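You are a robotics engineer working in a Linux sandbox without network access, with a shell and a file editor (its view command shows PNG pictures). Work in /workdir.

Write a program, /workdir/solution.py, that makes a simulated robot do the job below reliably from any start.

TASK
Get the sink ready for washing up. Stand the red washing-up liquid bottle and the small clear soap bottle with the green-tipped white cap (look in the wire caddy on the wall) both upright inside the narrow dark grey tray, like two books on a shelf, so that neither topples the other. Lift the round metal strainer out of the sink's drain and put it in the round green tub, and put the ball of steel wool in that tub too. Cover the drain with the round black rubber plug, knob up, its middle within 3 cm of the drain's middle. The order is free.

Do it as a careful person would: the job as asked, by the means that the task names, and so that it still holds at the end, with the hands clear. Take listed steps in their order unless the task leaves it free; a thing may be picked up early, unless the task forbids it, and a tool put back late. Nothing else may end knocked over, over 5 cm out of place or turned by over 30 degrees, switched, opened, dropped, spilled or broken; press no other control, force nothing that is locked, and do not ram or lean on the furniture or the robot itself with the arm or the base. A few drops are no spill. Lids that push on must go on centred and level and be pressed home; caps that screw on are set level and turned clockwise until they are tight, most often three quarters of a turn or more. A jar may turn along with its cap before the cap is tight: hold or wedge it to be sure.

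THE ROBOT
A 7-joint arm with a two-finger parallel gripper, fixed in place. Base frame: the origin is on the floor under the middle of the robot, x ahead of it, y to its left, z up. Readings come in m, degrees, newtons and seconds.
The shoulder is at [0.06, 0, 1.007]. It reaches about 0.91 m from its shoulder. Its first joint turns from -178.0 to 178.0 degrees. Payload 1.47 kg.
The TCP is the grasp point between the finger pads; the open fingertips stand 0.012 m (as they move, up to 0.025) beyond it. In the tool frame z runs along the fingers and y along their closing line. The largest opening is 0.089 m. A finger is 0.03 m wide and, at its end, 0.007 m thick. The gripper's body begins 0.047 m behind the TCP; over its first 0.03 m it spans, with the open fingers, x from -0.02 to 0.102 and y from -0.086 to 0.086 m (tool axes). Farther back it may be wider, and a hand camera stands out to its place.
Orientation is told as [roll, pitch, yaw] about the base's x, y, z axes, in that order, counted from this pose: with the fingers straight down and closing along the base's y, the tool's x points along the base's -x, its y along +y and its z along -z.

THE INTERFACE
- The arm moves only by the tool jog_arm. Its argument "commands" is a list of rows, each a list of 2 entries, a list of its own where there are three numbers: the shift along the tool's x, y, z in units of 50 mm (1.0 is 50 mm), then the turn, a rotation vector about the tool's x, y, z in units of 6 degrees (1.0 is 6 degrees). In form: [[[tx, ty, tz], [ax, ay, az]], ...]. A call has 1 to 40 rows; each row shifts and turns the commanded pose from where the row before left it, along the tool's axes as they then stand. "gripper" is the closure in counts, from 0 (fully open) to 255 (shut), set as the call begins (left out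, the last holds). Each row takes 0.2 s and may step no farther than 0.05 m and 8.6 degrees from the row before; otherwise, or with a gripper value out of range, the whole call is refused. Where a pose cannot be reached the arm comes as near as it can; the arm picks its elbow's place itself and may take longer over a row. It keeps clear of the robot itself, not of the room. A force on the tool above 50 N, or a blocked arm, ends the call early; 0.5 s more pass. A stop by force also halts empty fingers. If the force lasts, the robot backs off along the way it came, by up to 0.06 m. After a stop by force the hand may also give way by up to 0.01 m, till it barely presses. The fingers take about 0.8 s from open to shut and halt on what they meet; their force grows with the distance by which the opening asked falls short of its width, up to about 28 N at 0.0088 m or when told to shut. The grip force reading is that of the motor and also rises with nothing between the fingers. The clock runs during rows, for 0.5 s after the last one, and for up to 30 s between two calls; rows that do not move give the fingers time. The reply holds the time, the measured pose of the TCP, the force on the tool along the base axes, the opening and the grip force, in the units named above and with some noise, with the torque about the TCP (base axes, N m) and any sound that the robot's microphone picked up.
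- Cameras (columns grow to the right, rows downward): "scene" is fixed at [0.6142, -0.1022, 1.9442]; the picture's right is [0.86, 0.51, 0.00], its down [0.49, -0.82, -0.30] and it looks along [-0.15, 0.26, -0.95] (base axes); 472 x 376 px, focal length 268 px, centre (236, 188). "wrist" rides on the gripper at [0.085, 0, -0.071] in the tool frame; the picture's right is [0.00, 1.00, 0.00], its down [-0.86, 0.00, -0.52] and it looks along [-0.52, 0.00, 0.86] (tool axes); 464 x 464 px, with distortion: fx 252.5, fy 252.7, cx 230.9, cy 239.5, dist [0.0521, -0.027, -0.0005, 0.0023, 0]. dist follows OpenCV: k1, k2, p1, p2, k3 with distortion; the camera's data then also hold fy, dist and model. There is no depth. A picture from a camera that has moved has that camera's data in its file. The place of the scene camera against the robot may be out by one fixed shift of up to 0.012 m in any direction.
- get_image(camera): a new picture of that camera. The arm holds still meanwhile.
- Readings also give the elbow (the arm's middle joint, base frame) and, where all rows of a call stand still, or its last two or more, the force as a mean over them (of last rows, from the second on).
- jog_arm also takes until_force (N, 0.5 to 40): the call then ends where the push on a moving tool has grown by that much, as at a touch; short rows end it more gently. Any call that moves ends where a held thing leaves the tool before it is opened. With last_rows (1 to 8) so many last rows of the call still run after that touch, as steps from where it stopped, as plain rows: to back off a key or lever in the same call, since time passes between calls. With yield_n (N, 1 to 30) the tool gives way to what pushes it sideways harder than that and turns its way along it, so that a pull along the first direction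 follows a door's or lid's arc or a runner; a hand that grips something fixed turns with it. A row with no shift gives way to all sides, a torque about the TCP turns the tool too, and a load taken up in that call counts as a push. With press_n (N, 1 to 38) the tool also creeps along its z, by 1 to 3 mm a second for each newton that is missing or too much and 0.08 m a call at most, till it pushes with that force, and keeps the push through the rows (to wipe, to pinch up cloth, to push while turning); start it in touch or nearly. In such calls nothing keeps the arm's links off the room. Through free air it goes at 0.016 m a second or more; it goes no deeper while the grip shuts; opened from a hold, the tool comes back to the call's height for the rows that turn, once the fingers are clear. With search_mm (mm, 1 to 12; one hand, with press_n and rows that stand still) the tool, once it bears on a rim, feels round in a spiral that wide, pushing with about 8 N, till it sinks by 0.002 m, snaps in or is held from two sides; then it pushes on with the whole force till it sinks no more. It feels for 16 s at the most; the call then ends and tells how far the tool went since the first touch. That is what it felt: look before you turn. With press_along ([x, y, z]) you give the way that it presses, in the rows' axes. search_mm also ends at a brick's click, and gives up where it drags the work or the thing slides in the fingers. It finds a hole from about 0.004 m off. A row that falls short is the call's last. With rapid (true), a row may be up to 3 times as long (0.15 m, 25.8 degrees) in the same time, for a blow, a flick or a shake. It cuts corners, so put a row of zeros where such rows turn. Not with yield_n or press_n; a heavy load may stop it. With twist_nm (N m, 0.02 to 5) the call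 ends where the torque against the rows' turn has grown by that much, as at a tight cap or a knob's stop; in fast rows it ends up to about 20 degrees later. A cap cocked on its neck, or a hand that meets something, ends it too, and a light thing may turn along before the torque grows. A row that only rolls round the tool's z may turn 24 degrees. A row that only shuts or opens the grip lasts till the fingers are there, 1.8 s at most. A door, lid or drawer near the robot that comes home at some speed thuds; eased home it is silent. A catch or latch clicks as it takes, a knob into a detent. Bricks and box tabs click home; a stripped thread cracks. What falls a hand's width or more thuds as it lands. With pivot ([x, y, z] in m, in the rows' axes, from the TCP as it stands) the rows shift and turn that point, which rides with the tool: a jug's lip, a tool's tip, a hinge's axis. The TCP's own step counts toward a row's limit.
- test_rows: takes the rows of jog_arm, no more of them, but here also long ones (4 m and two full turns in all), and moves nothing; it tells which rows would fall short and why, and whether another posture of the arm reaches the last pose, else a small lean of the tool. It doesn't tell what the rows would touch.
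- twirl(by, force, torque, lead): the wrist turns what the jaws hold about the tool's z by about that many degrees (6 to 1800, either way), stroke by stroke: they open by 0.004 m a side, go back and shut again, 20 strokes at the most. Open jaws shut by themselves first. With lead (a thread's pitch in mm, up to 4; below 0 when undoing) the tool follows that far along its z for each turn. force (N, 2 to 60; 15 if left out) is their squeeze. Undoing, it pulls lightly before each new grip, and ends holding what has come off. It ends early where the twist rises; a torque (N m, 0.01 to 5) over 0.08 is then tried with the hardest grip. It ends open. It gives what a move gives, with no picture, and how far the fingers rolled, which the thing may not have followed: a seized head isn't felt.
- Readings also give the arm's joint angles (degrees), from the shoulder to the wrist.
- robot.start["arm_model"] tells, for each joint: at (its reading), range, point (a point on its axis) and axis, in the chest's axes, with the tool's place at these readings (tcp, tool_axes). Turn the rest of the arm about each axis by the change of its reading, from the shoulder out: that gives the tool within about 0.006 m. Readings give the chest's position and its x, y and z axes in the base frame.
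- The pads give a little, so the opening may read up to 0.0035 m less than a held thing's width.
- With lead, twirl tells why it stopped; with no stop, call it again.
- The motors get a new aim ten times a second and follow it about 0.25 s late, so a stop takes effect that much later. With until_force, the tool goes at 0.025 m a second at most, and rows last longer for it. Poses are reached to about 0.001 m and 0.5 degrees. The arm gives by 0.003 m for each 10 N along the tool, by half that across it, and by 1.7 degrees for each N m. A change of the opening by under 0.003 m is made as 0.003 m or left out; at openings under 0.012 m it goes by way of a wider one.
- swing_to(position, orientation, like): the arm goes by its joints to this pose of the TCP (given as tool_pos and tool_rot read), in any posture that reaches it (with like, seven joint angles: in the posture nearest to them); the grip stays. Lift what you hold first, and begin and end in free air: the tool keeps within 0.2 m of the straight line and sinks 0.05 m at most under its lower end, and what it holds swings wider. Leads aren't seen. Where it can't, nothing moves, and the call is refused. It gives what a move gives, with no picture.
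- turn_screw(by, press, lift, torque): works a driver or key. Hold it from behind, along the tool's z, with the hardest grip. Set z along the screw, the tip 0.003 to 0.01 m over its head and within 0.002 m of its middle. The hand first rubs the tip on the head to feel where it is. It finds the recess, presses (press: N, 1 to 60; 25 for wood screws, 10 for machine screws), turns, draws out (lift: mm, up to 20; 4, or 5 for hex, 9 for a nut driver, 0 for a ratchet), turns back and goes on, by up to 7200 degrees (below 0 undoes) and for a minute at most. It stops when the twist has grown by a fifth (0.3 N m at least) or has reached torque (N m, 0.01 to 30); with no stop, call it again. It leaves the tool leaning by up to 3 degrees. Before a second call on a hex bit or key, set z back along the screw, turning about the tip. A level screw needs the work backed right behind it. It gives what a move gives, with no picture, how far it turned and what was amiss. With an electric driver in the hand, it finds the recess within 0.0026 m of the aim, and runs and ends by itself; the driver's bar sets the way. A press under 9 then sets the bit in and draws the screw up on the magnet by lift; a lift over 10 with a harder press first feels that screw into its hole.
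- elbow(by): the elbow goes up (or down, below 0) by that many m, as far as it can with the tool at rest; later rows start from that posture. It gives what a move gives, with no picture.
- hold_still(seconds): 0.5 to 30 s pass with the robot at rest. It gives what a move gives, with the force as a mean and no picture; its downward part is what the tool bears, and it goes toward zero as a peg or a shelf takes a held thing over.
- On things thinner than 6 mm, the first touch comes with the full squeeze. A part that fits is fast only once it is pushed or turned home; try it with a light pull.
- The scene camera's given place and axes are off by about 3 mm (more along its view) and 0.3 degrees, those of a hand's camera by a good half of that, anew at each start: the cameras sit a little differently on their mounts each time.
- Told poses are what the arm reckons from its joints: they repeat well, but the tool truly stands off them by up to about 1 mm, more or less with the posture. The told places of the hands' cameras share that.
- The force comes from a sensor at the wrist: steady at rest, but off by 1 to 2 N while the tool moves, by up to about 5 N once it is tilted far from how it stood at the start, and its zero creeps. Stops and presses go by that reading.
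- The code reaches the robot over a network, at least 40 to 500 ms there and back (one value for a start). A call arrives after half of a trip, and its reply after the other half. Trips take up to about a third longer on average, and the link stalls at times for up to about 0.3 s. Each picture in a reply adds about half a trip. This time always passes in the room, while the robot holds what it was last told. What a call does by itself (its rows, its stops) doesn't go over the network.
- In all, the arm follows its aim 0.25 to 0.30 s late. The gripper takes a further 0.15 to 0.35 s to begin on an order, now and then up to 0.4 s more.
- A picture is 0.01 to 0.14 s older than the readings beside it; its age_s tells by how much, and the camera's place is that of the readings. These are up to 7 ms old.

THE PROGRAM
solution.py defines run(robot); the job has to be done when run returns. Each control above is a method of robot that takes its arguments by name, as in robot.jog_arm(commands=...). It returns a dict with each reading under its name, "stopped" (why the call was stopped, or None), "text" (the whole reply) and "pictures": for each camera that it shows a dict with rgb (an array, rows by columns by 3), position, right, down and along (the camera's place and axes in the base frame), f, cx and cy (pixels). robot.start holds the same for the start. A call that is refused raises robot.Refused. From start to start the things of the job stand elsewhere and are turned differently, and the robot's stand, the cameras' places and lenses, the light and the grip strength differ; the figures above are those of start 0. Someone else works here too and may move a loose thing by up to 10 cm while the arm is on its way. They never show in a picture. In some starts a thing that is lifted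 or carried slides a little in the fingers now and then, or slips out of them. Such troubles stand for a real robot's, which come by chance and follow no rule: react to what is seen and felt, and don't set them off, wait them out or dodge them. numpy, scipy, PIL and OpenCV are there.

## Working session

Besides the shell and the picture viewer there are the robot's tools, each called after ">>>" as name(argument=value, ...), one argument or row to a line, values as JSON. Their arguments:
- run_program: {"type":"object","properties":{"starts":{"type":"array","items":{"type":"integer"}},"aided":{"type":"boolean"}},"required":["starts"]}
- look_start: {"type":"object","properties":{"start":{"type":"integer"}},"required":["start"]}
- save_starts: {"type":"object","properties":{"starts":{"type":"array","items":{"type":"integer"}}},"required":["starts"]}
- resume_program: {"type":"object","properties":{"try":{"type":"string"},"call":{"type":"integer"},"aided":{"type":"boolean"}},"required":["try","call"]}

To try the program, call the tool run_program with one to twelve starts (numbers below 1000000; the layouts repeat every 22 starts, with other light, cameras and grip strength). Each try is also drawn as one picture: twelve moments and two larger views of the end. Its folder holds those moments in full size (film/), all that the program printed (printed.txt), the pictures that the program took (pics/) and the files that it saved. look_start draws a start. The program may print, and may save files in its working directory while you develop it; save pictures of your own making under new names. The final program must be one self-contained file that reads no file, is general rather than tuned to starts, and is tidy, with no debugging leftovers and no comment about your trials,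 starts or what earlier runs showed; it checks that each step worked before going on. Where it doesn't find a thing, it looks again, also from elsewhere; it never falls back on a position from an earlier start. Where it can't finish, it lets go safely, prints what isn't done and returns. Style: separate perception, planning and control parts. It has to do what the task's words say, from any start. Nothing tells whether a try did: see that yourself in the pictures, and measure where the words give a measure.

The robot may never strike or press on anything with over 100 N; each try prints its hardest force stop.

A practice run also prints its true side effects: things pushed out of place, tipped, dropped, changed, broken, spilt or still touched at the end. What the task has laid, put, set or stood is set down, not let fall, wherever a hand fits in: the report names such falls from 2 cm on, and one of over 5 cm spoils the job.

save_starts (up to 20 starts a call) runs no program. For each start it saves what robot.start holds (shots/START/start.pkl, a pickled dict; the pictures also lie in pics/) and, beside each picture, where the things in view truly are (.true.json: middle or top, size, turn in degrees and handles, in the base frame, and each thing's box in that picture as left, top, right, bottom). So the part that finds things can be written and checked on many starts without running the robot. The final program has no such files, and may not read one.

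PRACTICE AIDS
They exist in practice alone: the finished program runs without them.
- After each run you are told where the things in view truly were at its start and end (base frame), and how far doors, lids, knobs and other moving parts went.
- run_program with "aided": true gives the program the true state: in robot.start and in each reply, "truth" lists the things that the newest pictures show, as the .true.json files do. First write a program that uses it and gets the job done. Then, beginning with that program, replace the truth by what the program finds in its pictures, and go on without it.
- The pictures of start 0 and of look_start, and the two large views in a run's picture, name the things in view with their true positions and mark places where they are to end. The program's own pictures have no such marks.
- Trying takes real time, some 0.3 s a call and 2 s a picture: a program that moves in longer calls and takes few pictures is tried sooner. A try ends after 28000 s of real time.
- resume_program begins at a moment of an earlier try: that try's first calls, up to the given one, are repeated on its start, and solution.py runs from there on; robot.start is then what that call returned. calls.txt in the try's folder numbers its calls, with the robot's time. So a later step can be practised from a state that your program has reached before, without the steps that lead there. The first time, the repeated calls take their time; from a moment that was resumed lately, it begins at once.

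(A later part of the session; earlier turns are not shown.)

>>> run_program(
  starts=[76,77,78,79,80,81,82,83,84,85,86,87],
)

```text
start 76: the program ran to its end; ended at 260 s after 150 calls; force stops 0; side effects: none; picture: runs/036_start76/film.png
truly, at the start (base frame, m): washing-up liquid bottle middle [0.292, -0.423, 0.921], turned 1.0 degrees; door tray top [0.527, -0.318, 0.824], turned -88.0 degrees; dish soap bottle middle [0.754, 0.181, 0.995], turned -16.0 degrees; drain strainer middle [0.547, 0.147, 0.629], turned -90.0 degrees; small plastic tub middle [0.29, -0.576, 0.852], turned 154.0 degrees; steel scourer middle [0.492, -0.619, 0.835], turned 95.0 degrees; sink plug middle [0.265, -0.287, 0.835], turned 94.0 degrees; plug hole top [0.547, 0.147, 0.654], turned -90.0 degrees; cap of the red washing-up liquid bottle middle [0.292, -0.423, 1.018], turned 1.0 degrees
truly, at the end (base frame, m): washing-up liquid bottle middle [0.523, -0.272, 0.925], turned 90.0 degrees; door tray top [0.527, -0.318, 0.824], turned -88.0 degrees; dish soap bottle middle [0.53, -0.369, 0.875], turned -87.0 degrees; drain strainer middle [0.279, -0.573, 0.851], turned -143.0 degrees; small plastic tub middle [0.291, -0.579, 0.852], turned 154.0 degrees; steel scourer middle [0.308, -0.604, 0.839], turned 90.0 degrees; sink plug middle [0.549, 0.147, 0.669], turned 165.0 degrees; plug hole top [0.547, 0.147, 0.654], turned -90.0 degrees; cap of the red washing-up liquid bottle middle [0.523, -0.272, 1.022], turned 90.0 degrees; soap bottle cap middle [0.53, -0.369, 0.932], turned -87.0 degrees; storage tray middle [0.527, -0.318, 0.861], turned -88.0 degrees; wire utensil holder middle [0.672, -0.322, 0.935], turned -90.0 degrees; swivel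 spout middle [0.626, -0.057, 0.958], turned to 41.0 degrees (shut 41.0, open 0.0); microfibre towel middle [0.73, -0.127, 1.189], its own corners [[0.743, -0.071, 1.033], [0.744, -0.18, 1.072], [0.718, -0.168, 1.079], [0.717, -0.097, 1.063]], 6% lying open; cutting board middle [0.778, -0.35, 0.949], turned -90.0 degrees; mixer lever middle [0.7, 0.01, 1.071], turned to -0.0 degrees (shut 0.0, open 24.0)
truly, parts that move: mixer lever turns from 0 (shut) to 24 (open) degrees: -0 at the start, -0 to -0 on the way, -0 at the end; swivel spout turns from 41 (shut) to 0 (open) degrees: 41 at the start, 41 to 41 on the way, 41 at the end; filter tap knob turns from 0 (shut) to 90 (open) degrees: -0 at the start, -0 to -0 on the way, -0 at the end; hot-cold swing of the mixer lever turns from 41 (shut) to -41 (open) degrees: 41 at the start, 41 to 41 on the way, 41 at the end; top drawer of the right unit slides from 0 (shut) to 455 (open) mm: 0 at the start, 0 to 0 on the way, 0 at the end

start 77: the program ran to its end; ended at 342 s after 171 calls; force stops 0; side effects: none; picture: runs/036_start77/film.png
truly, at the start (base frame, m): washing-up liquid bottle middle [0.348, -0.492, 0.921], turned -55.0 degrees; door tray top [0.479, -0.387, 0.824], turned 100.0 degrees; dish soap bottle middle [0.745, 0.15, 0.995], turned -90.0 degrees; drain strainer middle [0.547, 0.097, 0.629], turned -90.0 degrees; small plastic tub middle [0.38, -0.64, 0.852], turned -90.0 degrees; steel scourer middle [0.5, -0.56, 0.835], turned -90.0 degrees; sink plug middle [0.313, -0.341, 0.835], turned -110.0 degrees; plug hole top [0.547, 0.097, 0.654], turned -90.0 degrees; rubber band end middle [0.629, -0.134, 0.985]; rubber band middle [0.666, -0.07, 1.026];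 rubber band middle [0.669, -0.067, 1.025]; swivel spout middle [0.626, -0.107, 0.958], turned to 41.0 degrees (shut 41.0, open 0.0); rubber band middle [0.674, -0.063, 1.025]; rubber band middle [0.677, -0.06, 1.025]; microfibre towel middle [0.73, -0.177, 1.189], its own corners [[0.743, -0.121, 1.033], [0.744, -0.23, 1.072], [0.718, -0.218, 1.079], [0.717, -0.147, 1.063]], 6% lying open; rubber band middle [0.68, -0.057, 1.025]
truly, at the end (base frame, m): washing-up liquid bottle middle [0.487, -0.429, 0.925], turned -79.0 degrees; door tray top [0.479, -0.387, 0.824], turned 100.0 degrees; dish soap bottle middle [0.47, -0.338, 0.875], turned -86.0 degrees; drain strainer middle [0.373, -0.638, 0.851], turned -119.0 degrees; small plastic tub middle [0.381, -0.641, 0.852], turned -90.0 degrees; steel scourer middle [0.412, -0.662, 0.839], turned -36.0 degrees; sink plug middle [0.551, 0.097, 0.669], turned -46.0 degrees; plug hole top [0.547, 0.097, 0.654], turned -90.0 degrees; cap of the red washing-up liquid bottle middle [0.487, -0.429, 1.022], turned -79.0 degrees; soap bottle cap middle [0.47, -0.338, 0.932], turned -86.0 degrees; storage tray middle [0.479, -0.387, 0.861], turned 100.0 degrees; wire utensil holder middle [0.672, -0.372, 0.935], turned -90.0 degrees; swivel spout middle [0.626, -0.107, 0.958], turned to 41.0 degrees (shut 41.0, open 0.0); microfibre towel middle [0.73, -0.177, 1.189], its own corners [[0.743, -0.121, 1.033], [0.744, -0.23, 1.072], [0.718, -0.218, 1.079], [0.717, -0.147, 1.063]], 6% lying open; rubber band middle [0.674, -0.063, 1.025]; mixer lever middle [0.7, -0.04, 1.071], turned to -0.0 degrees (shut 0.0, open 24.0)
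truly, parts that move: swivel spout turns from 41 (shut) to 0 (open) degrees: 41 at the start, 41 to 41 on the way, 41 at the end; filter tap knob turns from 0 (shut) to 90 (open) degrees: -0 at the start, -0 to -0 on the way, -0 at the end; mixer lever turns from 0 (shut) to 24 (open) degrees: -0 at the start, -0 to -0 on the way, -0 at the end; hot-cold swing of the mixer lever turns from 41 (shut) to -41 (open) degrees: 41 at the start, 41 to 41 on the way, 41 at the end

start 78: the program ran to its end; ended at 269 s after 150 calls; force stops 0; side effects: none; picture: runs/036_start78/film.png
truly, at the start (base frame, m): washing-up liquid bottle middle [0.296, -0.481, 0.921], turned -21.0 degrees; door tray top [0.485, -0.406, 0.824], turned -74.0 degrees; dish soap bottle middle [0.745, 0.1, 0.995], turned -90.0 degrees; drain strainer middle [0.547, 0.047, 0.629], turned -90.0 degrees; small plastic tub middle [0.354, -0.698, 0.852], turned 64.0 degrees; steel scourer middle [0.5, -0.61, 0.835], turned -90.0 degrees; sink plug middle [0.321, -0.338, 0.835], turned 33.0 degrees; plug hole top [0.547, 0.047, 0.654], turned -90.0 degrees; mixer lever middle [0.7, -0.09, 1.071], turned to -0.0 degrees (shut 0.0, open 24.0); rubber band middle [0.666, -0.12, 1.026]; rubber band middle [0.669, -0.117, 1.025]; rubber band middle [0.674, -0.113, 1.025]; rubber band middle [0.677, -0.11, 1.025]; rubber band middle [0.68, -0.107, 1.025]; rubber band middle [0.683, -0.105, 1.024]; hot-cold swing of the mixer lever middle [0.71, -0.081, 1.051], turned to 41.0 degrees (shut 41.0, open -41.0)
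truly, at the end (base frame, m): washing-up liquid bottle middle [0.498, -0.448, 0.925], turned -72.0 degrees; door tray top [0.485, -0.406, 0.824], turned -74.0 degrees; dish soap bottle middle [0.471, -0.359, 0.875], turned 112.0 degrees; drain strainer middle [0.352, -0.69, 0.846], turned -152.0 degrees; small plastic tub middle [0.356, -0.704, 0.852], turned 64.0 degrees; steel scourer middle [0.368, -0.741, 0.839], turned -100.0 degrees; sink plug middle [0.55, 0.046, 0.669], turned 91.0 degrees; plug hole top [0.547, 0.047, 0.654], turned -90.0 degrees; cap of the red washing-up liquid bottle middle [0.498, -0.448, 1.022], turned -72.0 degrees; soap bottle cap middle [0.471, -0.359, 0.932], turned 112.0 degrees; storage tray middle [0.485, -0.406, 0.861], turned -74.0 degrees; swivel spout middle [0.626, -0.157, 0.958], turned to 41.0 degrees (shut 41.0, open 0.0); wire utensil holder middle [0.672, -0.422, 0.935], turned -90.0 degrees; microfibre towel middle [0.73, -0.227, 1.189], its own corners [[0.743, -0.171, 1.033], [0.744, -0.28, 1.072], [0.718, -0.268, 1.079], [0.717, -0.197, 1.063]], 6% lying open; mixer lever middle [0.7, -0.09, 1.071], turned to -0.0 degrees (shut 0.0, open 24.0); cutting board middle [0.778, -0.45, 0.949], turned -90.0 degrees
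truly, parts that move: mixer lever turns from 0 (shut) to 24 (open) degrees: -0 at the start, -0 to -0 on the way, -0 at the end; hot-cold swing of the mixer lever turns from 41 (shut) to -41 (open) degrees: 41 at the start, 41 to 41 on the way, 41 at the end; swivel spout turns from 41 (shut) to 0 (open) degrees: 41 at the start, 41 to 41 on the way, 41 at the end; filter tap knob turns from 0 (shut) to 90 (open) degrees: -0 at the start, -0 to -0 on the way, -0 at the end

start 79: the program ran to its end; ended at 277 s after 148 calls; force stops 0; side effects: none; picture: runs/036_start79/film.png
truly, at the start (base frame, m): washing-up liquid bottle middle [0.273, -0.489, 0.921], turned -132.0 degrees; door tray top [0.471, -0.367, 0.824], turned 107.0 degrees; dish soap bottle middle [0.745, 0.15, 0.995], turned -90.0 degrees; drain strainer middle [0.547, 0.097, 0.629], turned -90.0 degrees; small plastic tub middle [0.317, -0.654, 0.852], turned -71.0 degrees; steel scourer middle [0.458, -0.629, 0.835], turned 170.0 degrees; sink plug middle [0.273, -0.34, 0.835], turned 116.0 degrees; plug hole top [0.547, 0.097, 0.654], turned -90.0 degrees; rubber band end middle [0.629, -0.134, 0.985]; rubber band middle [0.666, -0.07, 1.026]; swivel spout middle [0.626, -0.107, 0.958], turned to 41.0 degrees (shut 41.0, open 0.0); rubber band middle [0.669, -0.067, 1.025]; rubber band middle [0.674, -0.063, 1.025]; rubber band middle [0.677, -0.06, 1.025]; rubber band middle [0.68, -0.057, 1.025]; rubber band middle [0.683, -0.055, 1.024]
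truly, at the end (base frame, m): washing-up liquid bottle middle [0.482, -0.408, 0.925], turned -74.0 degrees; door tray top [0.471, -0.367, 0.824], turned 107.0 degrees; dish soap bottle middle [0.454, -0.32, 0.875], turned -75.0 degrees; drain strainer middle [0.307, -0.644, 0.851], turned -142.0 degrees; small plastic tub middle [0.317, -0.654, 0.852], turned -71.0 degrees; steel scourer middle [0.329, -0.68, 0.839], turned -160.0 degrees; sink plug middle [0.548, 0.1, 0.669], turned -173.0 degrees; plug hole top [0.547, 0.097, 0.654], turned -90.0 degrees; cap of the red washing-up liquid bottle middle [0.482, -0.407, 1.022], turned -74.0 degrees; soap bottle cap middle [0.454, -0.32, 0.932], turned -75.0 degrees; storage tray middle [0.471, -0.367, 0.861], turned 107.0 degrees; swivel spout middle [0.626, -0.107, 0.958], turned to 41.0 degrees (shut 41.0, open 0.0); wire utensil holder middle [0.672, -0.372, 0.935], turned -90.0 degrees; microfibre towel middle [0.73, -0.177, 1.189], its own corners [[0.743, -0.121, 1.033], [0.744, -0.23, 1.072], [0.718, -0.218, 1.079], [0.717, -0.147, 1.063]], 6% lying open; mixer lever middle [0.7, -0.04, 1.071], turned to -0.0 degrees (shut 0.0, open 24.0); cutting board middle [0.778, -0.4, 0.949], turned -90.0 degrees
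truly, parts that move: swivel spout turns from 41 (shut) to 0 (open) degrees: 41 at the start, 41 to 41 on the way, 41 at the end; filter tap knob turns from 0 (shut) to 90 (open) degrees: -0 at the start, -0 to -0 on the way, -0 at the end; mixer lever turns from 0 (shut) to 24 (open) degrees: -0 at the start, -0 to -0 on the way, -0 at the end; hot-cold swing of the mixer lever turns from 41 (shut) to -41 (open) degrees: 41 at the start, 41 to 41 on the way, 41 at the end; top drawer of the right unit slides from 0 (shut) to 455 (open) mm: 0 at the start, 0 to 0 on the way, 0 at the end

start 80: the program ran to its end; ended at 278 s after 147 calls; force stops 0; side effects: none; picture: runs/036_start80/film.png
truly, at the start (base frame, m): washing-up liquid bottle middle [0.36, -0.487, 0.921], turned 16.0 degrees; door tray top [0.486, -0.436, 0.824], turned 89.0 degrees; dish soap bottle middle [0.745, 0.1, 0.995], turned -90.0 degrees; drain strainer middle [0.547, 0.047, 0.629], turned -90.0 degrees; small plastic tub middle [0.279, -0.673, 0.852], turned 92.0 degrees; steel scourer middle [0.464, -0.645, 0.835], turned -15.0 degrees; sink plug middle [0.3, -0.328, 0.835], turned -121.0 degrees; plug hole top [0.547, 0.047, 0.654], turned -90.0 degrees; mixer lever middle [0.7, -0.09, 1.071], turned to -0.0 degrees (shut 0.0, open 24.0); rubber band middle [0.666, -0.12, 1.026]; rubber band middle [0.669, -0.117, 1.025]; dish brush middle [0.706, 0.189, 1.222], turned -90.0 degrees; rubber band middle [0.674, -0.113, 1.025]; rubber band middle [0.677, -0.11, 1.025]; rubber band middle [0.68, -0.107, 1.025]; rubber band middle [0.683, -0.105, 1.024]
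truly, at the end (base frame, m): washing-up liquid bottle middle [0.483, -0.482, 0.925], turned 83.0 degrees; door tray top [0.486, -0.436, 0.824], turned 89.0 degrees; dish soap bottle middle [0.488, -0.387, 0.875], turned 91.0 degrees; drain strainer middle [0.268, -0.667, 0.851], turned -142.0 degrees; small plastic tub middle [0.279, -0.673, 0.852], turned 92.0 degrees; steel scourer middle [0.291, -0.705, 0.839], turned -31.0 degrees; sink plug middle [0.548, 0.047, 0.669], turned -62.0 degrees; plug hole top [0.547, 0.047, 0.654], turned -90.0 degrees; cap of the red washing-up liquid bottle middle [0.483, -0.482, 1.022], turned 83.0 degrees; soap bottle cap middle [0.488, -0.387, 0.932], turned 91.0 degrees; storage tray middle [0.486, -0.436, 0.861], turned 89.0 degrees; wire utensil holder middle [0.672, -0.422, 0.935], turned -90.0 degrees; swivel spout middle [0.626, -0.157, 0.958], turned to 41.0 degrees (shut 41.0, open 0.0); microfibre towel middle [0.73, -0.227, 1.189], its own corners [[0.743, -0.171, 1.033], [0.744, -0.28, 1.072], [0.718, -0.268, 1.079], [0.717, -0.197, 1.063]], 6% lying open; mixer lever middle [0.7, -0.09, 1.071], turned to -0.0 degrees (shut 0.0, open 24.0); cutting board middle [0.778, -0.45, 0.949], turned -90.0 degrees
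truly, parts that move: mixer lever turns from 0 (shut) to 24 (open) degrees: -0 at the start, -0 to -0 on the way, -0 at the end; swivel spout turns from 41 (shut) to 0 (open) degrees: 41 at the start, 41 to 41 on the way, 41 at the end; hot-cold swing of the mixer lever turns from 41 (shut) to -41 (open) degrees: 41 at the start, 41 to 41 on the way, 41 at the end; top drawer of the right unit slides from 0 (shut) to 455 (open) mm: 0 at the start, 0 to 0 on the way, 0 at the end

start 81: the program ran to its end; ended at 284 s after 150 calls; force stops 0; side effects: none; picture: runs/036_start81/film.png
truly, at the start (base frame, m): washing-up liquid bottle middle [0.365, -0.519, 0.921], turned 79.0 degrees; door tray top [0.608, -0.4, 0.824], turned -65.0 degrees; dish soap bottle middle [0.852, 0.113, 0.995], turned 20.0 degrees; drain strainer middle [0.647, 0.047, 0.629], turned -90.0 degrees; small plastic tub middle [0.451, -0.701, 0.852], turned -62.0 degrees; steel scourer middle [0.6, -0.61, 0.835], turned -90.0 degrees; sink plug middle [0.406, -0.327, 0.836], turned 12.0 degrees; plug hole top [0.647, 0.047, 0.654], turned -90.0 degrees; rubber band end middle [0.729, -0.184, 0.985]; swivel spout middle [0.726, -0.157, 0.958], turned to 41.0 degrees (shut 41.0, open 0.0); rubber band middle [0.766, -0.12, 1.026]; rubber band middle [0.769, -0.117, 1.025]; rubber band middle [0.774, -0.113, 1.025]; rubber band middle [0.777, -0.11, 1.025]; rubber band middle [0.78, -0.107, 1.025]; rubber band middle [0.783, -0.105, 1.024]
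truly, at the end (base frame, m): washing-up liquid bottle middle [0.586, -0.357, 0.925], turned 112.0 degrees; door tray top [0.608, -0.4, 0.824], turned -65.0 degrees; dish soap bottle middle [0.63, -0.446, 0.875], turned -65.0 degrees; drain strainer middle [0.44, -0.69, 0.855], turned -158.0 degrees; small plastic tub middle [0.452, -0.705, 0.852], turned -61.0 degrees; steel scourer middle [0.469, -0.738, 0.839], turned -83.0 degrees; sink plug middle [0.649, 0.048, 0.669], turned 63.0 degrees; plug hole top [0.647, 0.047, 0.654], turned -90.0 degrees; cap of the red washing-up liquid bottle middle [0.586, -0.357, 1.022], turned 112.0 degrees; soap bottle cap middle [0.63, -0.446, 0.932], turned -65.0 degrees; storage tray middle [0.608, -0.4, 0.861], turned -65.0 degrees; swivel spout middle [0.726, -0.157, 0.958], turned to 41.0 degrees (shut 41.0, open 0.0); wire utensil holder middle [0.772, -0.422, 0.935], turned -90.0 degrees; microfibre towel middle [0.83, -0.227, 1.189], its own corners [[0.843, -0.171, 1.033], [0.844, -0.28, 1.072], [0.818, -0.268, 1.079], [0.817, -0.197, 1.063]], 6% lying open; mixer lever middle [0.8, -0.09, 1.071], turned to -0.0 degrees (shut 0.0, open 24.0); cutting board middle [0.878, -0.45, 0.949], turned -90.0 degrees
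truly, parts that move: swivel spout turns from 41 (shut) to 0 (open) degrees: 41 at the start, 41 to 41 on the way, 41 at the end; filter tap knob turns from 0 (shut) to 90 (open) degrees: -0 at the start, -0 to -0 on the way, -0 at the end; mixer lever turns from 0 (shut) to 24 (open) degrees: -0 at the start, -0 to -0 on the way, -0 at the end; hot-cold swing of the mixer lever turns from 41 (shut) to -41 (open) degrees: 41 at the start, 41 to 41 on the way, 41 at the end; top drawer of the right unit slides from 0 (shut) to 455 (open) mm: 0 at the start, 0 to 0 on the way, 0 at the end

start 82: the program ran to its end; ended at 269 s after 148 calls; force stops 0; side effects: none; picture: runs/036_start82/film.png
truly, at the start (base frame, m): washing-up liquid bottle middle [0.283, -0.534, 0.921], turned -11.0 degrees; door tray top [0.456, -0.461, 0.824], turned -94.0 degrees; dish soap bottle middle [0.767, 0.049, 0.995], turned 109.0 degrees; drain strainer middle [0.547, -0.003, 0.629], turned -90.0 degrees; small plastic tub middle [0.294, -0.684, 0.852], turned 77.0 degrees; steel scourer middle [0.482, -0.671, 0.835], turned 84.0 degrees; sink plug middle [0.332, -0.384, 0.835], turned -9.0 degrees; plug hole top [0.547, -0.003, 0.654], turned -90.0 degrees; cap of the red washing-up liquid bottle middle [0.283, -0.534, 1.018], turned -11.0 degrees
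truly, at the end (base frame, m): washing-up liquid bottle middle [0.452, -0.502, 0.925], turned 88.0 degrees; door tray top [0.456, -0.461, 0.824], turned -94.0 degrees; dish soap bottle middle [0.459, -0.411, 0.875], turned 87.0 degrees; drain strainer middle [0.281, -0.677, 0.854], turned -116.0 degrees; small plastic tub middle [0.298, -0.686, 0.852], turned 76.0 degrees; steel scourer middle [0.332, -0.703, 0.839], turned 87.0 degrees; sink plug middle [0.55, -0.001, 0.669], turned 46.0 degrees; plug hole top [0.547, -0.003, 0.654], turned -90.0 degrees; cap of the red washing-up liquid bottle middle [0.452, -0.503, 1.022], turned 88.0 degrees; soap bottle cap middle [0.459, -0.411, 0.932], turned 87.0 degrees; storage tray middle [0.456, -0.461, 0.861], turned -94.0 degrees; swivel spout middle [0.626, -0.207, 0.958], turned to 41.0 degrees (shut 41.0, open 0.0); wire utensil holder middle [0.672, -0.472, 0.935], turned -90.0 degrees; microfibre towel middle [0.73, -0.277, 1.189], its own corners [[0.743, -0.221, 1.033], [0.744, -0.33, 1.072], [0.718, -0.318, 1.079], [0.717, -0.247, 1.063]], 6% lying open; mixer lever middle [0.7, -0.14, 1.071], turned to -0.0 degrees (shut 0.0, open 24.0); cutting board middle [0.778, -0.5, 0.949], turned -90.0 degrees
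truly, parts that move: swivel spout turns from 41 (shut) to 0 (open) degrees: 41 at the start, 41 to 41 on the way, 41 at the end; mixer lever turns from 0 (shut) to 24 (open) degrees: -0 at the start, -0 to -0 on the way, -0 at the end; hot-cold swing of the mixer lever turns from 41 (shut) to -41 (open) degrees: 41 at the start, 41 to 41 on the way, 41 at the end; top drawer of the right unit slides from 0 (shut) to 455 (open) mm: 0 at the start, 0 to 0 on the way, 0 at the end

start 83: the program ran to its end; ended at 256 s after 149 calls; force stops 0; side effects: none; picture: runs/036_start83/film.png
truly, at the start (base frame, m): washing-up liquid bottle middle [0.383, -0.544, 0.921], turned 5.0 degrees; door tray top [0.52, -0.43, 0.824], turned -90.0 degrees; dish soap bottle middle [0.795, 0.1, 0.995], turned -90.0 degrees; drain strainer middle [0.597, 0.047, 0.629], turned -90.0 degrees; small plastic tub middle [0.337, -0.704, 0.852], turned -99.0 degrees; steel scourer middle [0.55, -0.61, 0.835], turned -90.0 degrees; sink plug middle [0.392, -0.391, 0.835], turned 172.0 degrees; plug hole top [0.597, 0.047, 0.654], turned -90.0 degrees; cap of the red washing-up liquid bottle middle [0.383, -0.544, 1.018], turned 5.0 degrees
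truly, at the end (base frame, m): washing-up liquid bottle middle [0.52, -0.475, 0.925], turned 89.0 degrees; door tray top [0.52, -0.43, 0.824], turned -90.0 degrees; dish soap bottle middle [0.519, -0.381, 0.875], turned -92.0 degrees; drain strainer middle [0.329, -0.695, 0.853], turned -136.0 degrees; small plastic tub middle [0.339, -0.711, 0.852], turned -98.0 degrees; steel scourer middle [0.351, -0.747, 0.839], turned -92.0 degrees; sink plug middle [0.598, 0.047, 0.669], turned -132.0 degrees; plug hole top [0.597, 0.047, 0.654], turned -90.0 degrees; cap of the red washing-up liquid bottle middle [0.52, -0.475, 1.022], turned 89.0 degrees; soap bottle cap middle [0.519, -0.381, 0.932], turned -92.0 degrees; storage tray middle [0.52, -0.43, 0.861], turned -90.0 degrees; swivel spout middle [0.676, -0.157, 0.958], turned to 41.0 degrees (shut 41.0, open 0.0); wire utensil holder middle [0.722, -0.422, 0.935], turned -90.0 degrees; microfibre towel middle [0.78, -0.227, 1.189], its own corners [[0.793, -0.171, 1.033], [0.794, -0.28, 1.072], [0.768, -0.268, 1.079], [0.767, -0.197, 1.063]], 6% lying open; mixer lever middle [0.75, -0.09, 1.071], turned to -0.0 degrees (shut 0.0, open 24.0); cutting board middle [0.828, -0.45, 0.949], turned -90.0 degrees
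truly, parts that move: swivel spout turns from 41 (shut) to 0 (open) degrees: 41 at the start, 41 to 41 on the way, 41 at the end; filter tap knob turns from 0 (shut) to 90 (open) degrees: -0 at the start, -0 to -0 on the way, -0 at the end; mixer lever turns from 0 (shut) to 24 (open) degrees: -0 at the start, -0 to -0 on the way, -0 at the end; hot-cold swing of the mixer lever turns from 41 (shut) to -41 (open) degrees: 41 at the start, 41 to 41 on the way, 41 at the end; top drawer of the right unit slides from 0 (shut) to 455 (open) mm: 0 at the start, 0 to 0 on the way, 0 at the end

start 84: the program ran to its end; ended at 279 s after 162 calls; force stops 0; side effects: none; picture: runs/036_start84/film.png
truly, at the start (base frame, m): washing-up liquid bottle middle [0.257, -0.539, 0.921], turned -124.0 degrees; door tray top [0.422, -0.398, 0.824], turned 90.0 degrees; dish soap bottle middle [0.745, 0.1, 0.995], turned -90.0 degrees; drain strainer middle [0.547, 0.047, 0.629], turned -90.0 degrees; small plastic tub middle [0.345, -0.726, 0.852], turned 87.0 degrees; steel scourer middle [0.5, -0.61, 0.835], turned -90.0 degrees; sink plug middle [0.284, -0.358, 0.835], turned 14.0 degrees; plug hole top [0.547, 0.047, 0.654], turned -90.0 degrees; cap of the red washing-up liquid bottle middle [0.257, -0.539, 1.018], turned -124.0 degrees
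truly, at the end (base frame, m): washing-up liquid bottle middle [0.42, -0.356, 0.925], turned -90.0 degrees; dish soap bottle middle [0.422, -0.45, 0.875], turned 93.0 degrees; drain strainer middle [0.334, -0.718, 0.852], turned -153.0 degrees; small plastic tub middle [0.345, -0.728, 0.852], turned 86.0 degrees; steel scourer middle [0.358, -0.749, 0.839], turned -143.0 degrees; sink plug middle [0.548, 0.046, 0.669], turned 76.0 degrees; plug hole top [0.547, 0.047, 0.654], turned -90.0 degrees; cap of the red washing-up liquid bottle middle [0.42, -0.356, 1.022], turned -90.0 degrees; soap bottle cap middle [0.422, -0.45, 0.932], turned 93.0 degrees; storage tray middle [0.422, -0.398, 0.861], turned 90.0 degrees; swivel spout middle [0.626, -0.157, 0.958], turned to 41.0 degrees (shut 41.0, open 0.0); rubber band middle [0.666, -0.12, 1.026]; wire utensil holder middle [0.672, -0.422, 0.935], turned -90.0 degrees; microfibre towel middle [0.73, -0.227, 1.189], its own corners [[0.743, -0.171, 1.033], [0.744, -0.28, 1.072], [0.718, -0.268, 1.079], [0.717, -0.197, 1.063]], 6% lying open; mixer lever middle [0.7, -0.09, 1.071], turned to -0.0 degrees (shut 0.0, open 24.0)
truly, parts that move: swivel spout turns from 41 (shut) to 0 (open) degrees: 41 at the start, 41 to 41 on the way, 41 at the end; filter tap knob turns from 0 (shut) to 90 (open) degrees: -0 at the start, -0 to -0 on the way, -0 at the end; mixer lever turns from 0 (shut) to 24 (open) degrees: -0 at the start, -0 to -0 on the way, -0 at the end; hot-cold swing of the mixer lever turns from 41 (shut) to -41 (open) degrees: 41 at the start, 41 to 41 on the way, 41 at the end; top drawer of the right unit slides from 0 (shut) to 455 (open) mm: 0 at the start, 0 to 0 on the way, 0 at the end

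start 85: the program ran to its end; ended at 274 s after 148 calls; force stops 0; side effects: none; picture: runs/036_start85/film.png
truly, at the start (base frame, m): washing-up liquid bottle middle [0.26, -0.538, 0.921], turned -91.0 degrees; door tray top [0.507, -0.41, 0.825], turned 115.0 degrees; dish soap bottle middle [0.767, 0.045, 0.995], turned 100.0 degrees; drain strainer middle [0.547, -0.003, 0.629], turned -90.0 degrees; small plastic tub middle [0.369, -0.73, 0.852], turned -8.0 degrees; steel scourer middle [0.5, -0.66, 0.835], turned -90.0 degrees; sink plug middle [0.287, -0.413, 0.835], turned -161.0 degrees; plug hole top [0.547, -0.003, 0.654], turned -90.0 degrees; dish brush middle [0.706, 0.139, 1.222], turned -90.0 degrees; mixer lever middle [0.7, -0.14, 1.071], turned to -0.0 degrees (shut 0.0, open 24.0); rubber band middle [0.674, -0.163, 1.025]; rubber band middle [0.677, -0.16, 1.025]; hot-cold swing of the mixer lever middle [0.71, -0.131, 1.051], turned to 41.0 degrees (shut 41.0, open -41.0); rubber band middle [0.68, -0.157, 1.025]; rubber band middle [0.683, -0.155, 1.024]; soap bottle cap middle [0.767, 0.045, 1.051], turned 100.0 degrees
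truly, at the end (base frame, m): washing-up liquid bottle middle [0.489, -0.371, 0.927], turned -62.0 degrees; door tray top [0.507, -0.41, 0.825], turned 115.0 degrees; dish soap bottle middle [0.528, -0.454, 0.876], turned 115.0 degrees; drain strainer middle [0.361, -0.72, 0.847], turned -131.0 degrees; small plastic tub middle [0.368, -0.731, 0.852], turned -8.0 degrees; steel scourer middle [0.389, -0.763, 0.839], turned -78.0 degrees; sink plug middle [0.552, 0.0, 0.669], turned -101.0 degrees; plug hole top [0.547, -0.003, 0.654], turned -90.0 degrees; cap of the red washing-up liquid bottle middle [0.489, -0.372, 1.024], turned -62.0 degrees; soap bottle cap middle [0.528, -0.455, 0.933], turned 115.0 degrees; rubber band end middle [0.629, -0.234, 0.985]; storage tray middle [0.507, -0.411, 0.862], turned 115.0 degrees; swivel spout middle [0.626, -0.207, 0.958], turned to 41.0 degrees (shut 41.0, open 0.0); rubber band end middle [0.649, -0.196, 0.959]; microfibre towel middle [0.73, -0.277, 1.189], its own corners [[0.743, -0.221, 1.033], [0.744, -0.33, 1.072], [0.718, -0.318, 1.079], [0.717, -0.247, 1.063]], 6% lying open; wire utensil holder middle [0.672, -0.472, 0.935], turned -90.0 degrees
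truly, parts that move: mixer lever turns from 0 (shut) to 24 (open) degrees: -0 at the start, -0 to -0 on the way, -0 at the end; hot-cold swing of the mixer lever turns from 41 (shut) to -41 (open) degrees: 41 at the start, 41 to 41 on the way, 41 at the end; swivel spout turns from 41 (shut) to 0 (open) degrees: 41 at the start, 41 to 41 on the way, 41 at the end; filter tap knob turns from 0 (shut) to 90 (open) degrees: -0 at the start, -0 to -0 on the way, -0 at the end; top drawer of the right unit slides from 0 (shut) to 455 (open) mm: 0 at the start, 0 to 0 on the way, 0 at the end

start 86: the program ran to its end; ended at 268 s after 148 calls; force stops 0; side effects: none; picture: runs/036_start86/film.png
truly, at the start (base frame, m): washing-up liquid bottle middle [0.324, -0.496, 0.921], turned -12.0 degrees; door tray top [0.483, -0.351, 0.824], turned -101.0 degrees; dish soap bottle middle [0.745, 0.15, 0.995], turned -90.0 degrees; drain strainer middle [0.547, 0.097, 0.629], turned -90.0 degrees; small plastic tub middle [0.322, -0.642, 0.852], turned -10.0 degrees; steel scourer middle [0.5, -0.56, 0.835], turned -90.0 degrees; sink plug middle [0.286, -0.293, 0.835], turned -15.0 degrees; plug hole top [0.547, 0.097, 0.654], turned -90.0 degrees; cap of the red washing-up liquid bottle middle [0.324, -0.496, 1.018], turned -12.0 degrees; storage tray middle [0.483, -0.351, 0.861], turned -101.0 degrees
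truly, at the end (base frame, m): washing-up liquid bottle middle [0.473, -0.397, 0.925], turned 84.0 degrees; door tray top [0.483, -0.351, 0.824], turned -101.0 degrees; dish soap bottle middle [0.491, -0.3, 0.875], turned -99.0 degrees; drain strainer middle [0.317, -0.633, 0.851], turned -167.0 degrees; small plastic tub middle [0.322, -0.642, 0.852], turned -10.0 degrees; steel scourer middle [0.333, -0.672, 0.839], turned -46.0 degrees; sink plug middle [0.552, 0.099, 0.669], turned 6.0 degrees; plug hole top [0.547, 0.097, 0.654], turned -90.0 degrees; cap of the red washing-up liquid bottle middle [0.473, -0.397, 1.022], turned 84.0 degrees; soap bottle cap middle [0.491, -0.3, 0.932], turned -99.0 degrees; storage tray middle [0.483, -0.351, 0.861], turned -101.0 degrees; swivel spout middle [0.626, -0.107, 0.958], turned to 41.0 degrees (shut 41.0, open 0.0); wire utensil holder middle [0.672, -0.372, 0.935], turned -90.0 degrees; rubber band middle [0.666, -0.07, 1.026]; microfibre towel middle [0.73, -0.177, 1.189], its own corners [[0.743, -0.121, 1.033], [0.744, -0.23, 1.072], [0.718, -0.218, 1.079], [0.717, -0.147, 1.063]], 6% lying open; mixer lever middle [0.7, -0.04, 1.071], turned to -0.0 degrees (shut 0.0, open 24.0)
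truly, parts that move: mixer lever turns from 0 (shut) to 24 (open) degrees: -0 at the start, -0 to -0 on the way, -0 at the end; swivel spout turns from 41 (shut) to 0 (open) degrees: 41 at the start, 41 to 41 on the way, 41 at the end; hot-cold swing of the mixer lever turns from 41 (shut) to -41 (open) degrees: 41 at the start, 41 to 41 on the way, 41 at the end

start 87: the program ran to its end; ended at 272 s after 150 calls; force stops 0; side effects: none; picture: runs/036_start87/film.png
truly, at the start (base frame, m): washing-up liquid bottle middle [0.377, -0.511, 0.921], turned -167.0 degrees; door tray top [0.63, -0.416, 0.824], turned 86.0 degrees; dish soap bottle middle [0.845, 0.1, 0.995], turned -90.0 degrees; drain strainer middle [0.647, 0.047, 0.629], turned -90.0 degrees; small plastic tub middle [0.412, -0.71, 0.852], turned -72.0 degrees; steel scourer middle [0.6, -0.61, 0.835], turned -90.0 degrees; sink plug middle [0.45, -0.369, 0.835], turned 20.0 degrees; plug hole top [0.647, 0.047, 0.654], turned -90.0 degrees; cap of the red washing-up liquid bottle middle [0.377, -0.511, 1.018], turned -167.0 degrees
truly, at the end (base frame, m): washing-up liquid bottle middle [0.627, -0.461, 0.925], turned -96.0 degrees; door tray top [0.63, -0.416, 0.824], turned 86.0 degrees; dish soap bottle middle [0.634, -0.367, 0.875], turned -95.0 degrees; drain strainer middle [0.403, -0.703, 0.852], turned -141.0 degrees; small plastic tub middle [0.415, -0.713, 0.852], turned -72.0 degrees; steel scourer middle [0.426, -0.736, 0.839], turned -150.0 degrees; sink plug middle [0.647, 0.048, 0.669], turned 68.0 degrees; plug hole top [0.647, 0.047, 0.654], turned -90.0 degrees; cap of the red washing-up liquid bottle middle [0.627, -0.461, 1.022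], turned -96.0 degrees; soap bottle cap middle [0.634, -0.367, 0.932], turned -95.0 degrees; storage tray middle [0.63, -0.416, 0.861], turned 86.0 degrees; wire utensil holder middle [0.772, -0.422, 0.935], turned -90.0 degrees; swivel spout middle [0.726, -0.157, 0.958], turned to 41.0 degrees (shut 41.0, open 0.0); microfibre towel middle [0.83, -0.227, 1.189], its own corners [[0.843, -0.171, 1.033], [0.844, -0.28, 1.072], [0.818, -0.268, 1.079], [0.817, -0.197, 1.063]], 6% lying open; mixer lever middle [0.8, -0.09, 1.071], turned to -0.0 degrees (shut 0.0, open 24.0); cutting board middle [0.878, -0.45, 0.949], turned -90.0 degrees
truly, parts that move: swivel spout turns from 41 (shut) to 0 (open) degrees: 41 at the start, 41 to 41 on the way, 41 at the end; filter tap knob turns from 0 (shut) to 90 (open) degrees: -0 at the start, -0 to -0 on the way, -0 at the end; mixer lever turns from 0 (shut) to 24 (open) degrees: -0 at the start, -0 to -0 on the way, -0 at the end; hot-cold swing of the mixer lever turns from 41 (shut) to -41 (open) degrees: 41 at the start, 41 to 41 on the way, 41 at the end; top drawer of the right unit slides from 0 (shut) to 455 (open) mm: 0 at the start, 0 to 0 on the way, 0 at the end
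```

```bash
cd /workdir && for d in runs/035_* runs/036_*; do echo "$d: $(wc -c < $d/printed.txt) bytes, $(wc -l < $d/calls.txt) calls"; cat $d/printed.txt; done; head -5 runs/036_start77/calls.txt; ls runs/036_start77 runs/036_start77/pics | head -120
```

```text
runs/035_start10085: 0 bytes, 150 calls
runs/035_start1076: 0 bytes, 164 calls
runs/035_start11086: 0 bytes, 149 calls
runs/035_start12087: 0 bytes, 149 calls
runs/035_start2077: 0 bytes, 150 calls
runs/035_start3078: 0 bytes, 154 calls
runs/035_start4079: 0 bytes, 150 calls
runs/035_start5080: 0 bytes, 147 calls
runs/035_start6081: 0 bytes, 151 calls
runs/035_start7082: 0 bytes, 148 calls
runs/035_start8083: 0 bytes, 166 calls
runs/035_start9084: 0 bytes, 147 calls
runs/036_start76: 0 bytes, 150 calls
runs/036_start77: 0 bytes, 171 calls
runs/036_start78: 0 bytes, 150 calls
runs/036_start79: 0 bytes, 148 calls
runs/036_start80: 0 bytes, 147 calls
runs/036_start81: 0 bytes, 150 calls
runs/036_start82: 0 bytes, 148 calls
runs/036_start83: 0 bytes, 149 calls
runs/036_start84: 0 bytes, 162 calls
runs/036_start85: 0 bytes, 148 calls
runs/036_start86: 0 bytes, 148 calls
runs/036_start87: 0 bytes, 150 calls
1 0.2 s get_image
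2 6.7 s swing_to
3 7.0 s get_image
4 9.2 s jog_arm
5 10.8 s swing_to
runs/036_start77:
calls.txt
film
film.png
pics
printed.txt
solution.py

runs/036_start77/pics:
000_scene.json
000_scene.png
000_wrist.json
000_wrist.png
001_scene.json
001_scene.png
004_wrist.json
004_wrist.png
007_wrist.json
007_wrist.png
010_wrist.json
010_wrist.png
012_wrist.json
012_wrist.png
015_wrist.json
015_wrist.png
020_wrist.json
020_wrist.png
024_wrist.json
024_wrist.png
028_wrist.json
028_wrist.png
033_wrist.json
033_wrist.png
048_wrist.json
048_wrist.png
052_wrist.json
052_wrist.png
055_wrist.json
055_wrist.png
065_wrist.json
065_wrist.png
067_wrist.json
067_wrist.png
075_wrist.json
075_wrist.png
078_wrist.json
078_wrist.png
083_wrist.json
083_wrist.png
087_wrist.json
087_wrist.png
097_wrist.json
097_wrist.png
101_wrist.json
101_wrist.png
110_wrist.json
110_wrist.png
114_wrist.json
114_wrist.png
117_wrist.json
117_wrist.png
121_wrist.json
121_wrist.png
131_wrist.json
131_wrist.png
135_wrist.json
135_wrist.png
144_wrist.json
144_wrist.png
148_wrist.json
148_wrist.png
152_wrist.json
152_wrist.png
155_wrist.json
155_wrist.png
166_wrist.json
166_wrist.png
168_wrist.json
168_wrist.png
174_wrist.json
174_wrist.png
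177_wrist.json
177_wrist.png
180_wrist.json
180_wrist.png
184_wrist.json
184_wrist.png
197_wrist.json
197_wrist.png
200_wrist.json
200_wrist.png
204_wrist.json
204_wrist.png
206_wrist.json
206_wrist.png
```

View /workdir/runs/036_start77/film.png

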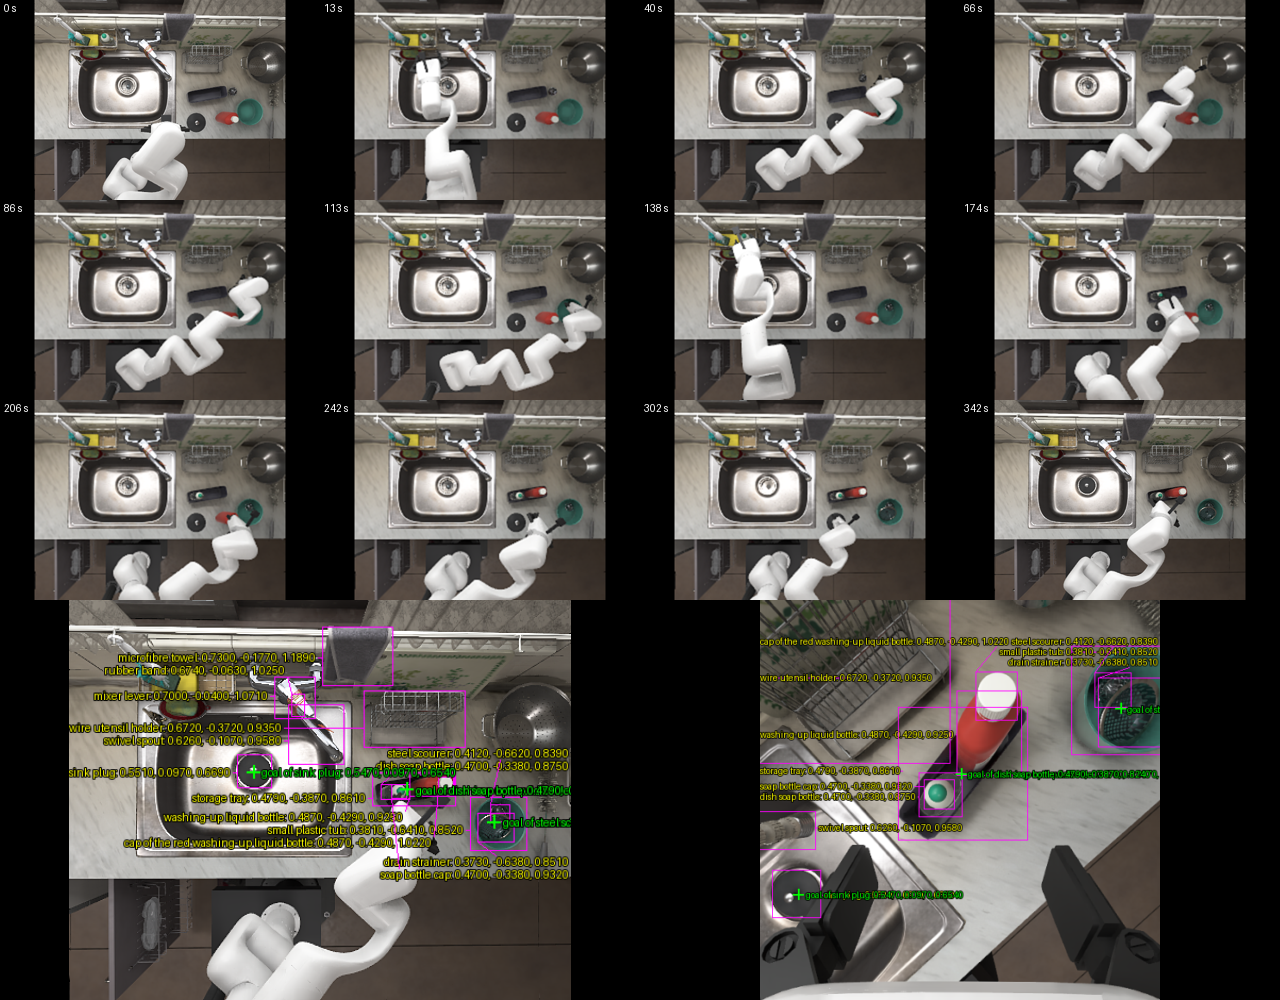

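```bash
cd /workdir && cat > dev/sheet.py <<'EOF'
import sys, glob, os
from PIL import Image, ImageDraw
def sheet(run, out, lo=0, hi=999, size=232, cols=8):
    fs=[f for f in sorted(glob.glob(f'runs/{run}/pics/*_wrist.png')) if lo<=int(os.path.basename(f)[:3])<=hi]
    rows=(len(fs)+cols-1)//cols
    im=Image.new('RGB',(cols*size,rows*size))
    for i,f in enumerate(fs):
        p=Image.open(f).convert('RGB').resize((size,size))
        ImageDraw.Draw(p).text((3,3),os.path.basename(f)[:3],fill=(255,255,0))
        im.paste(p,((i%cols)*size,(i//cols)*size))
    im.save(out)
if __name__=='__main__':
    a=sys.argv
    sheet(a[1],a[2],*[int(x) for x in a[3:]])
EOF
python3 dev/sheet.py 036_start77 /tmp/s77.png 0 110 300 5
python3 dev/sheet.py 036_start84 /tmp/s84.png 0 999 200 8
python3 dev/sheet.py 035_start1076 /tmp/s1076.png 0 999 200 8
python3 dev/sheet.py 035_start8083 /tmp/s8083.png 0 999 200 8
sed -n 1,75p runs/036_start77/calls.txt | tr '\n' ';'
```

```text
1 0.2 s get_image;2 6.7 s swing_to;3 7.0 s get_image;4 9.2 s jog_arm;5 10.8 s swing_to;6 11.1 s get_image;7 12.7 s swing_to;8 13.0 s get_image;9 15.2 s swing_to;10 15.5 s get_image;11 17.8 s swing_to;12 18.1 s get_image;13 20.4 s jog_arm;14 22.5 s swing_to;15 24.7 s swing_to;16 25.0 s get_image;17 33.9 s jog_arm;18 36.4 s swing_to;19 36.7 s get_image;20 37.9 s jog_arm;21 40.3 s jog_arm;22 40.6 s get_image;23 42.0 s jog_arm;24 44.5 s jog_arm;25 46.5 s swing_to;26 46.7 s get_image;27 57.4 s jog_arm;28 58.8 s swing_to;29 60.1 s swing_to;30 62.1 s jog_arm;31 65.7 s jog_arm;32 67.1 s jog_arm;33 73.6 s jog_arm;34 75.3 s jog_arm;35 78.3 s jog_arm;36 80.2 s swing_to;37 80.5 s get_image;38 83.9 s jog_arm;39 85.8 s swing_to;40 86.1 s get_image;41 87.3 s jog_arm;42 89.8 s jog_arm;43 90.1 s get_image;44 92.5 s jog_arm;45 95.3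 s jog_arm;46 97.9 s jog_arm;47 101.2 s jog_arm;48 102.9 s swing_to;49 105.2 s swing_to;50 105.5 s get_image;51 107.3 s swing_to;52 107.6 s get_image;53 108.8 s jog_arm;54 112.7 s jog_arm;55 115.7 s jog_arm;56 118.1 s jog_arm;57 120.6 s jog_arm;58 120.9 s get_image;59 123.7 s jog_arm;60 126.2 s swing_to;61 126.5 s get_image;62 130.5 s jog_arm;63 133.9 s swing_to;64 136.0 s swing_to;65 136.3 s get_image;66 137.5 s jog_arm;67 139.9 s jog_arm;68 140.2 s get_image;69 142.7 s jog_arm;70 145.3 s jog_arm;71 147.9 s jog_arm;72 151.8 s jog_arm;73 154.2 s jog_arm;74 157.3 s swing_to;75 159.4 s swing_to;
```

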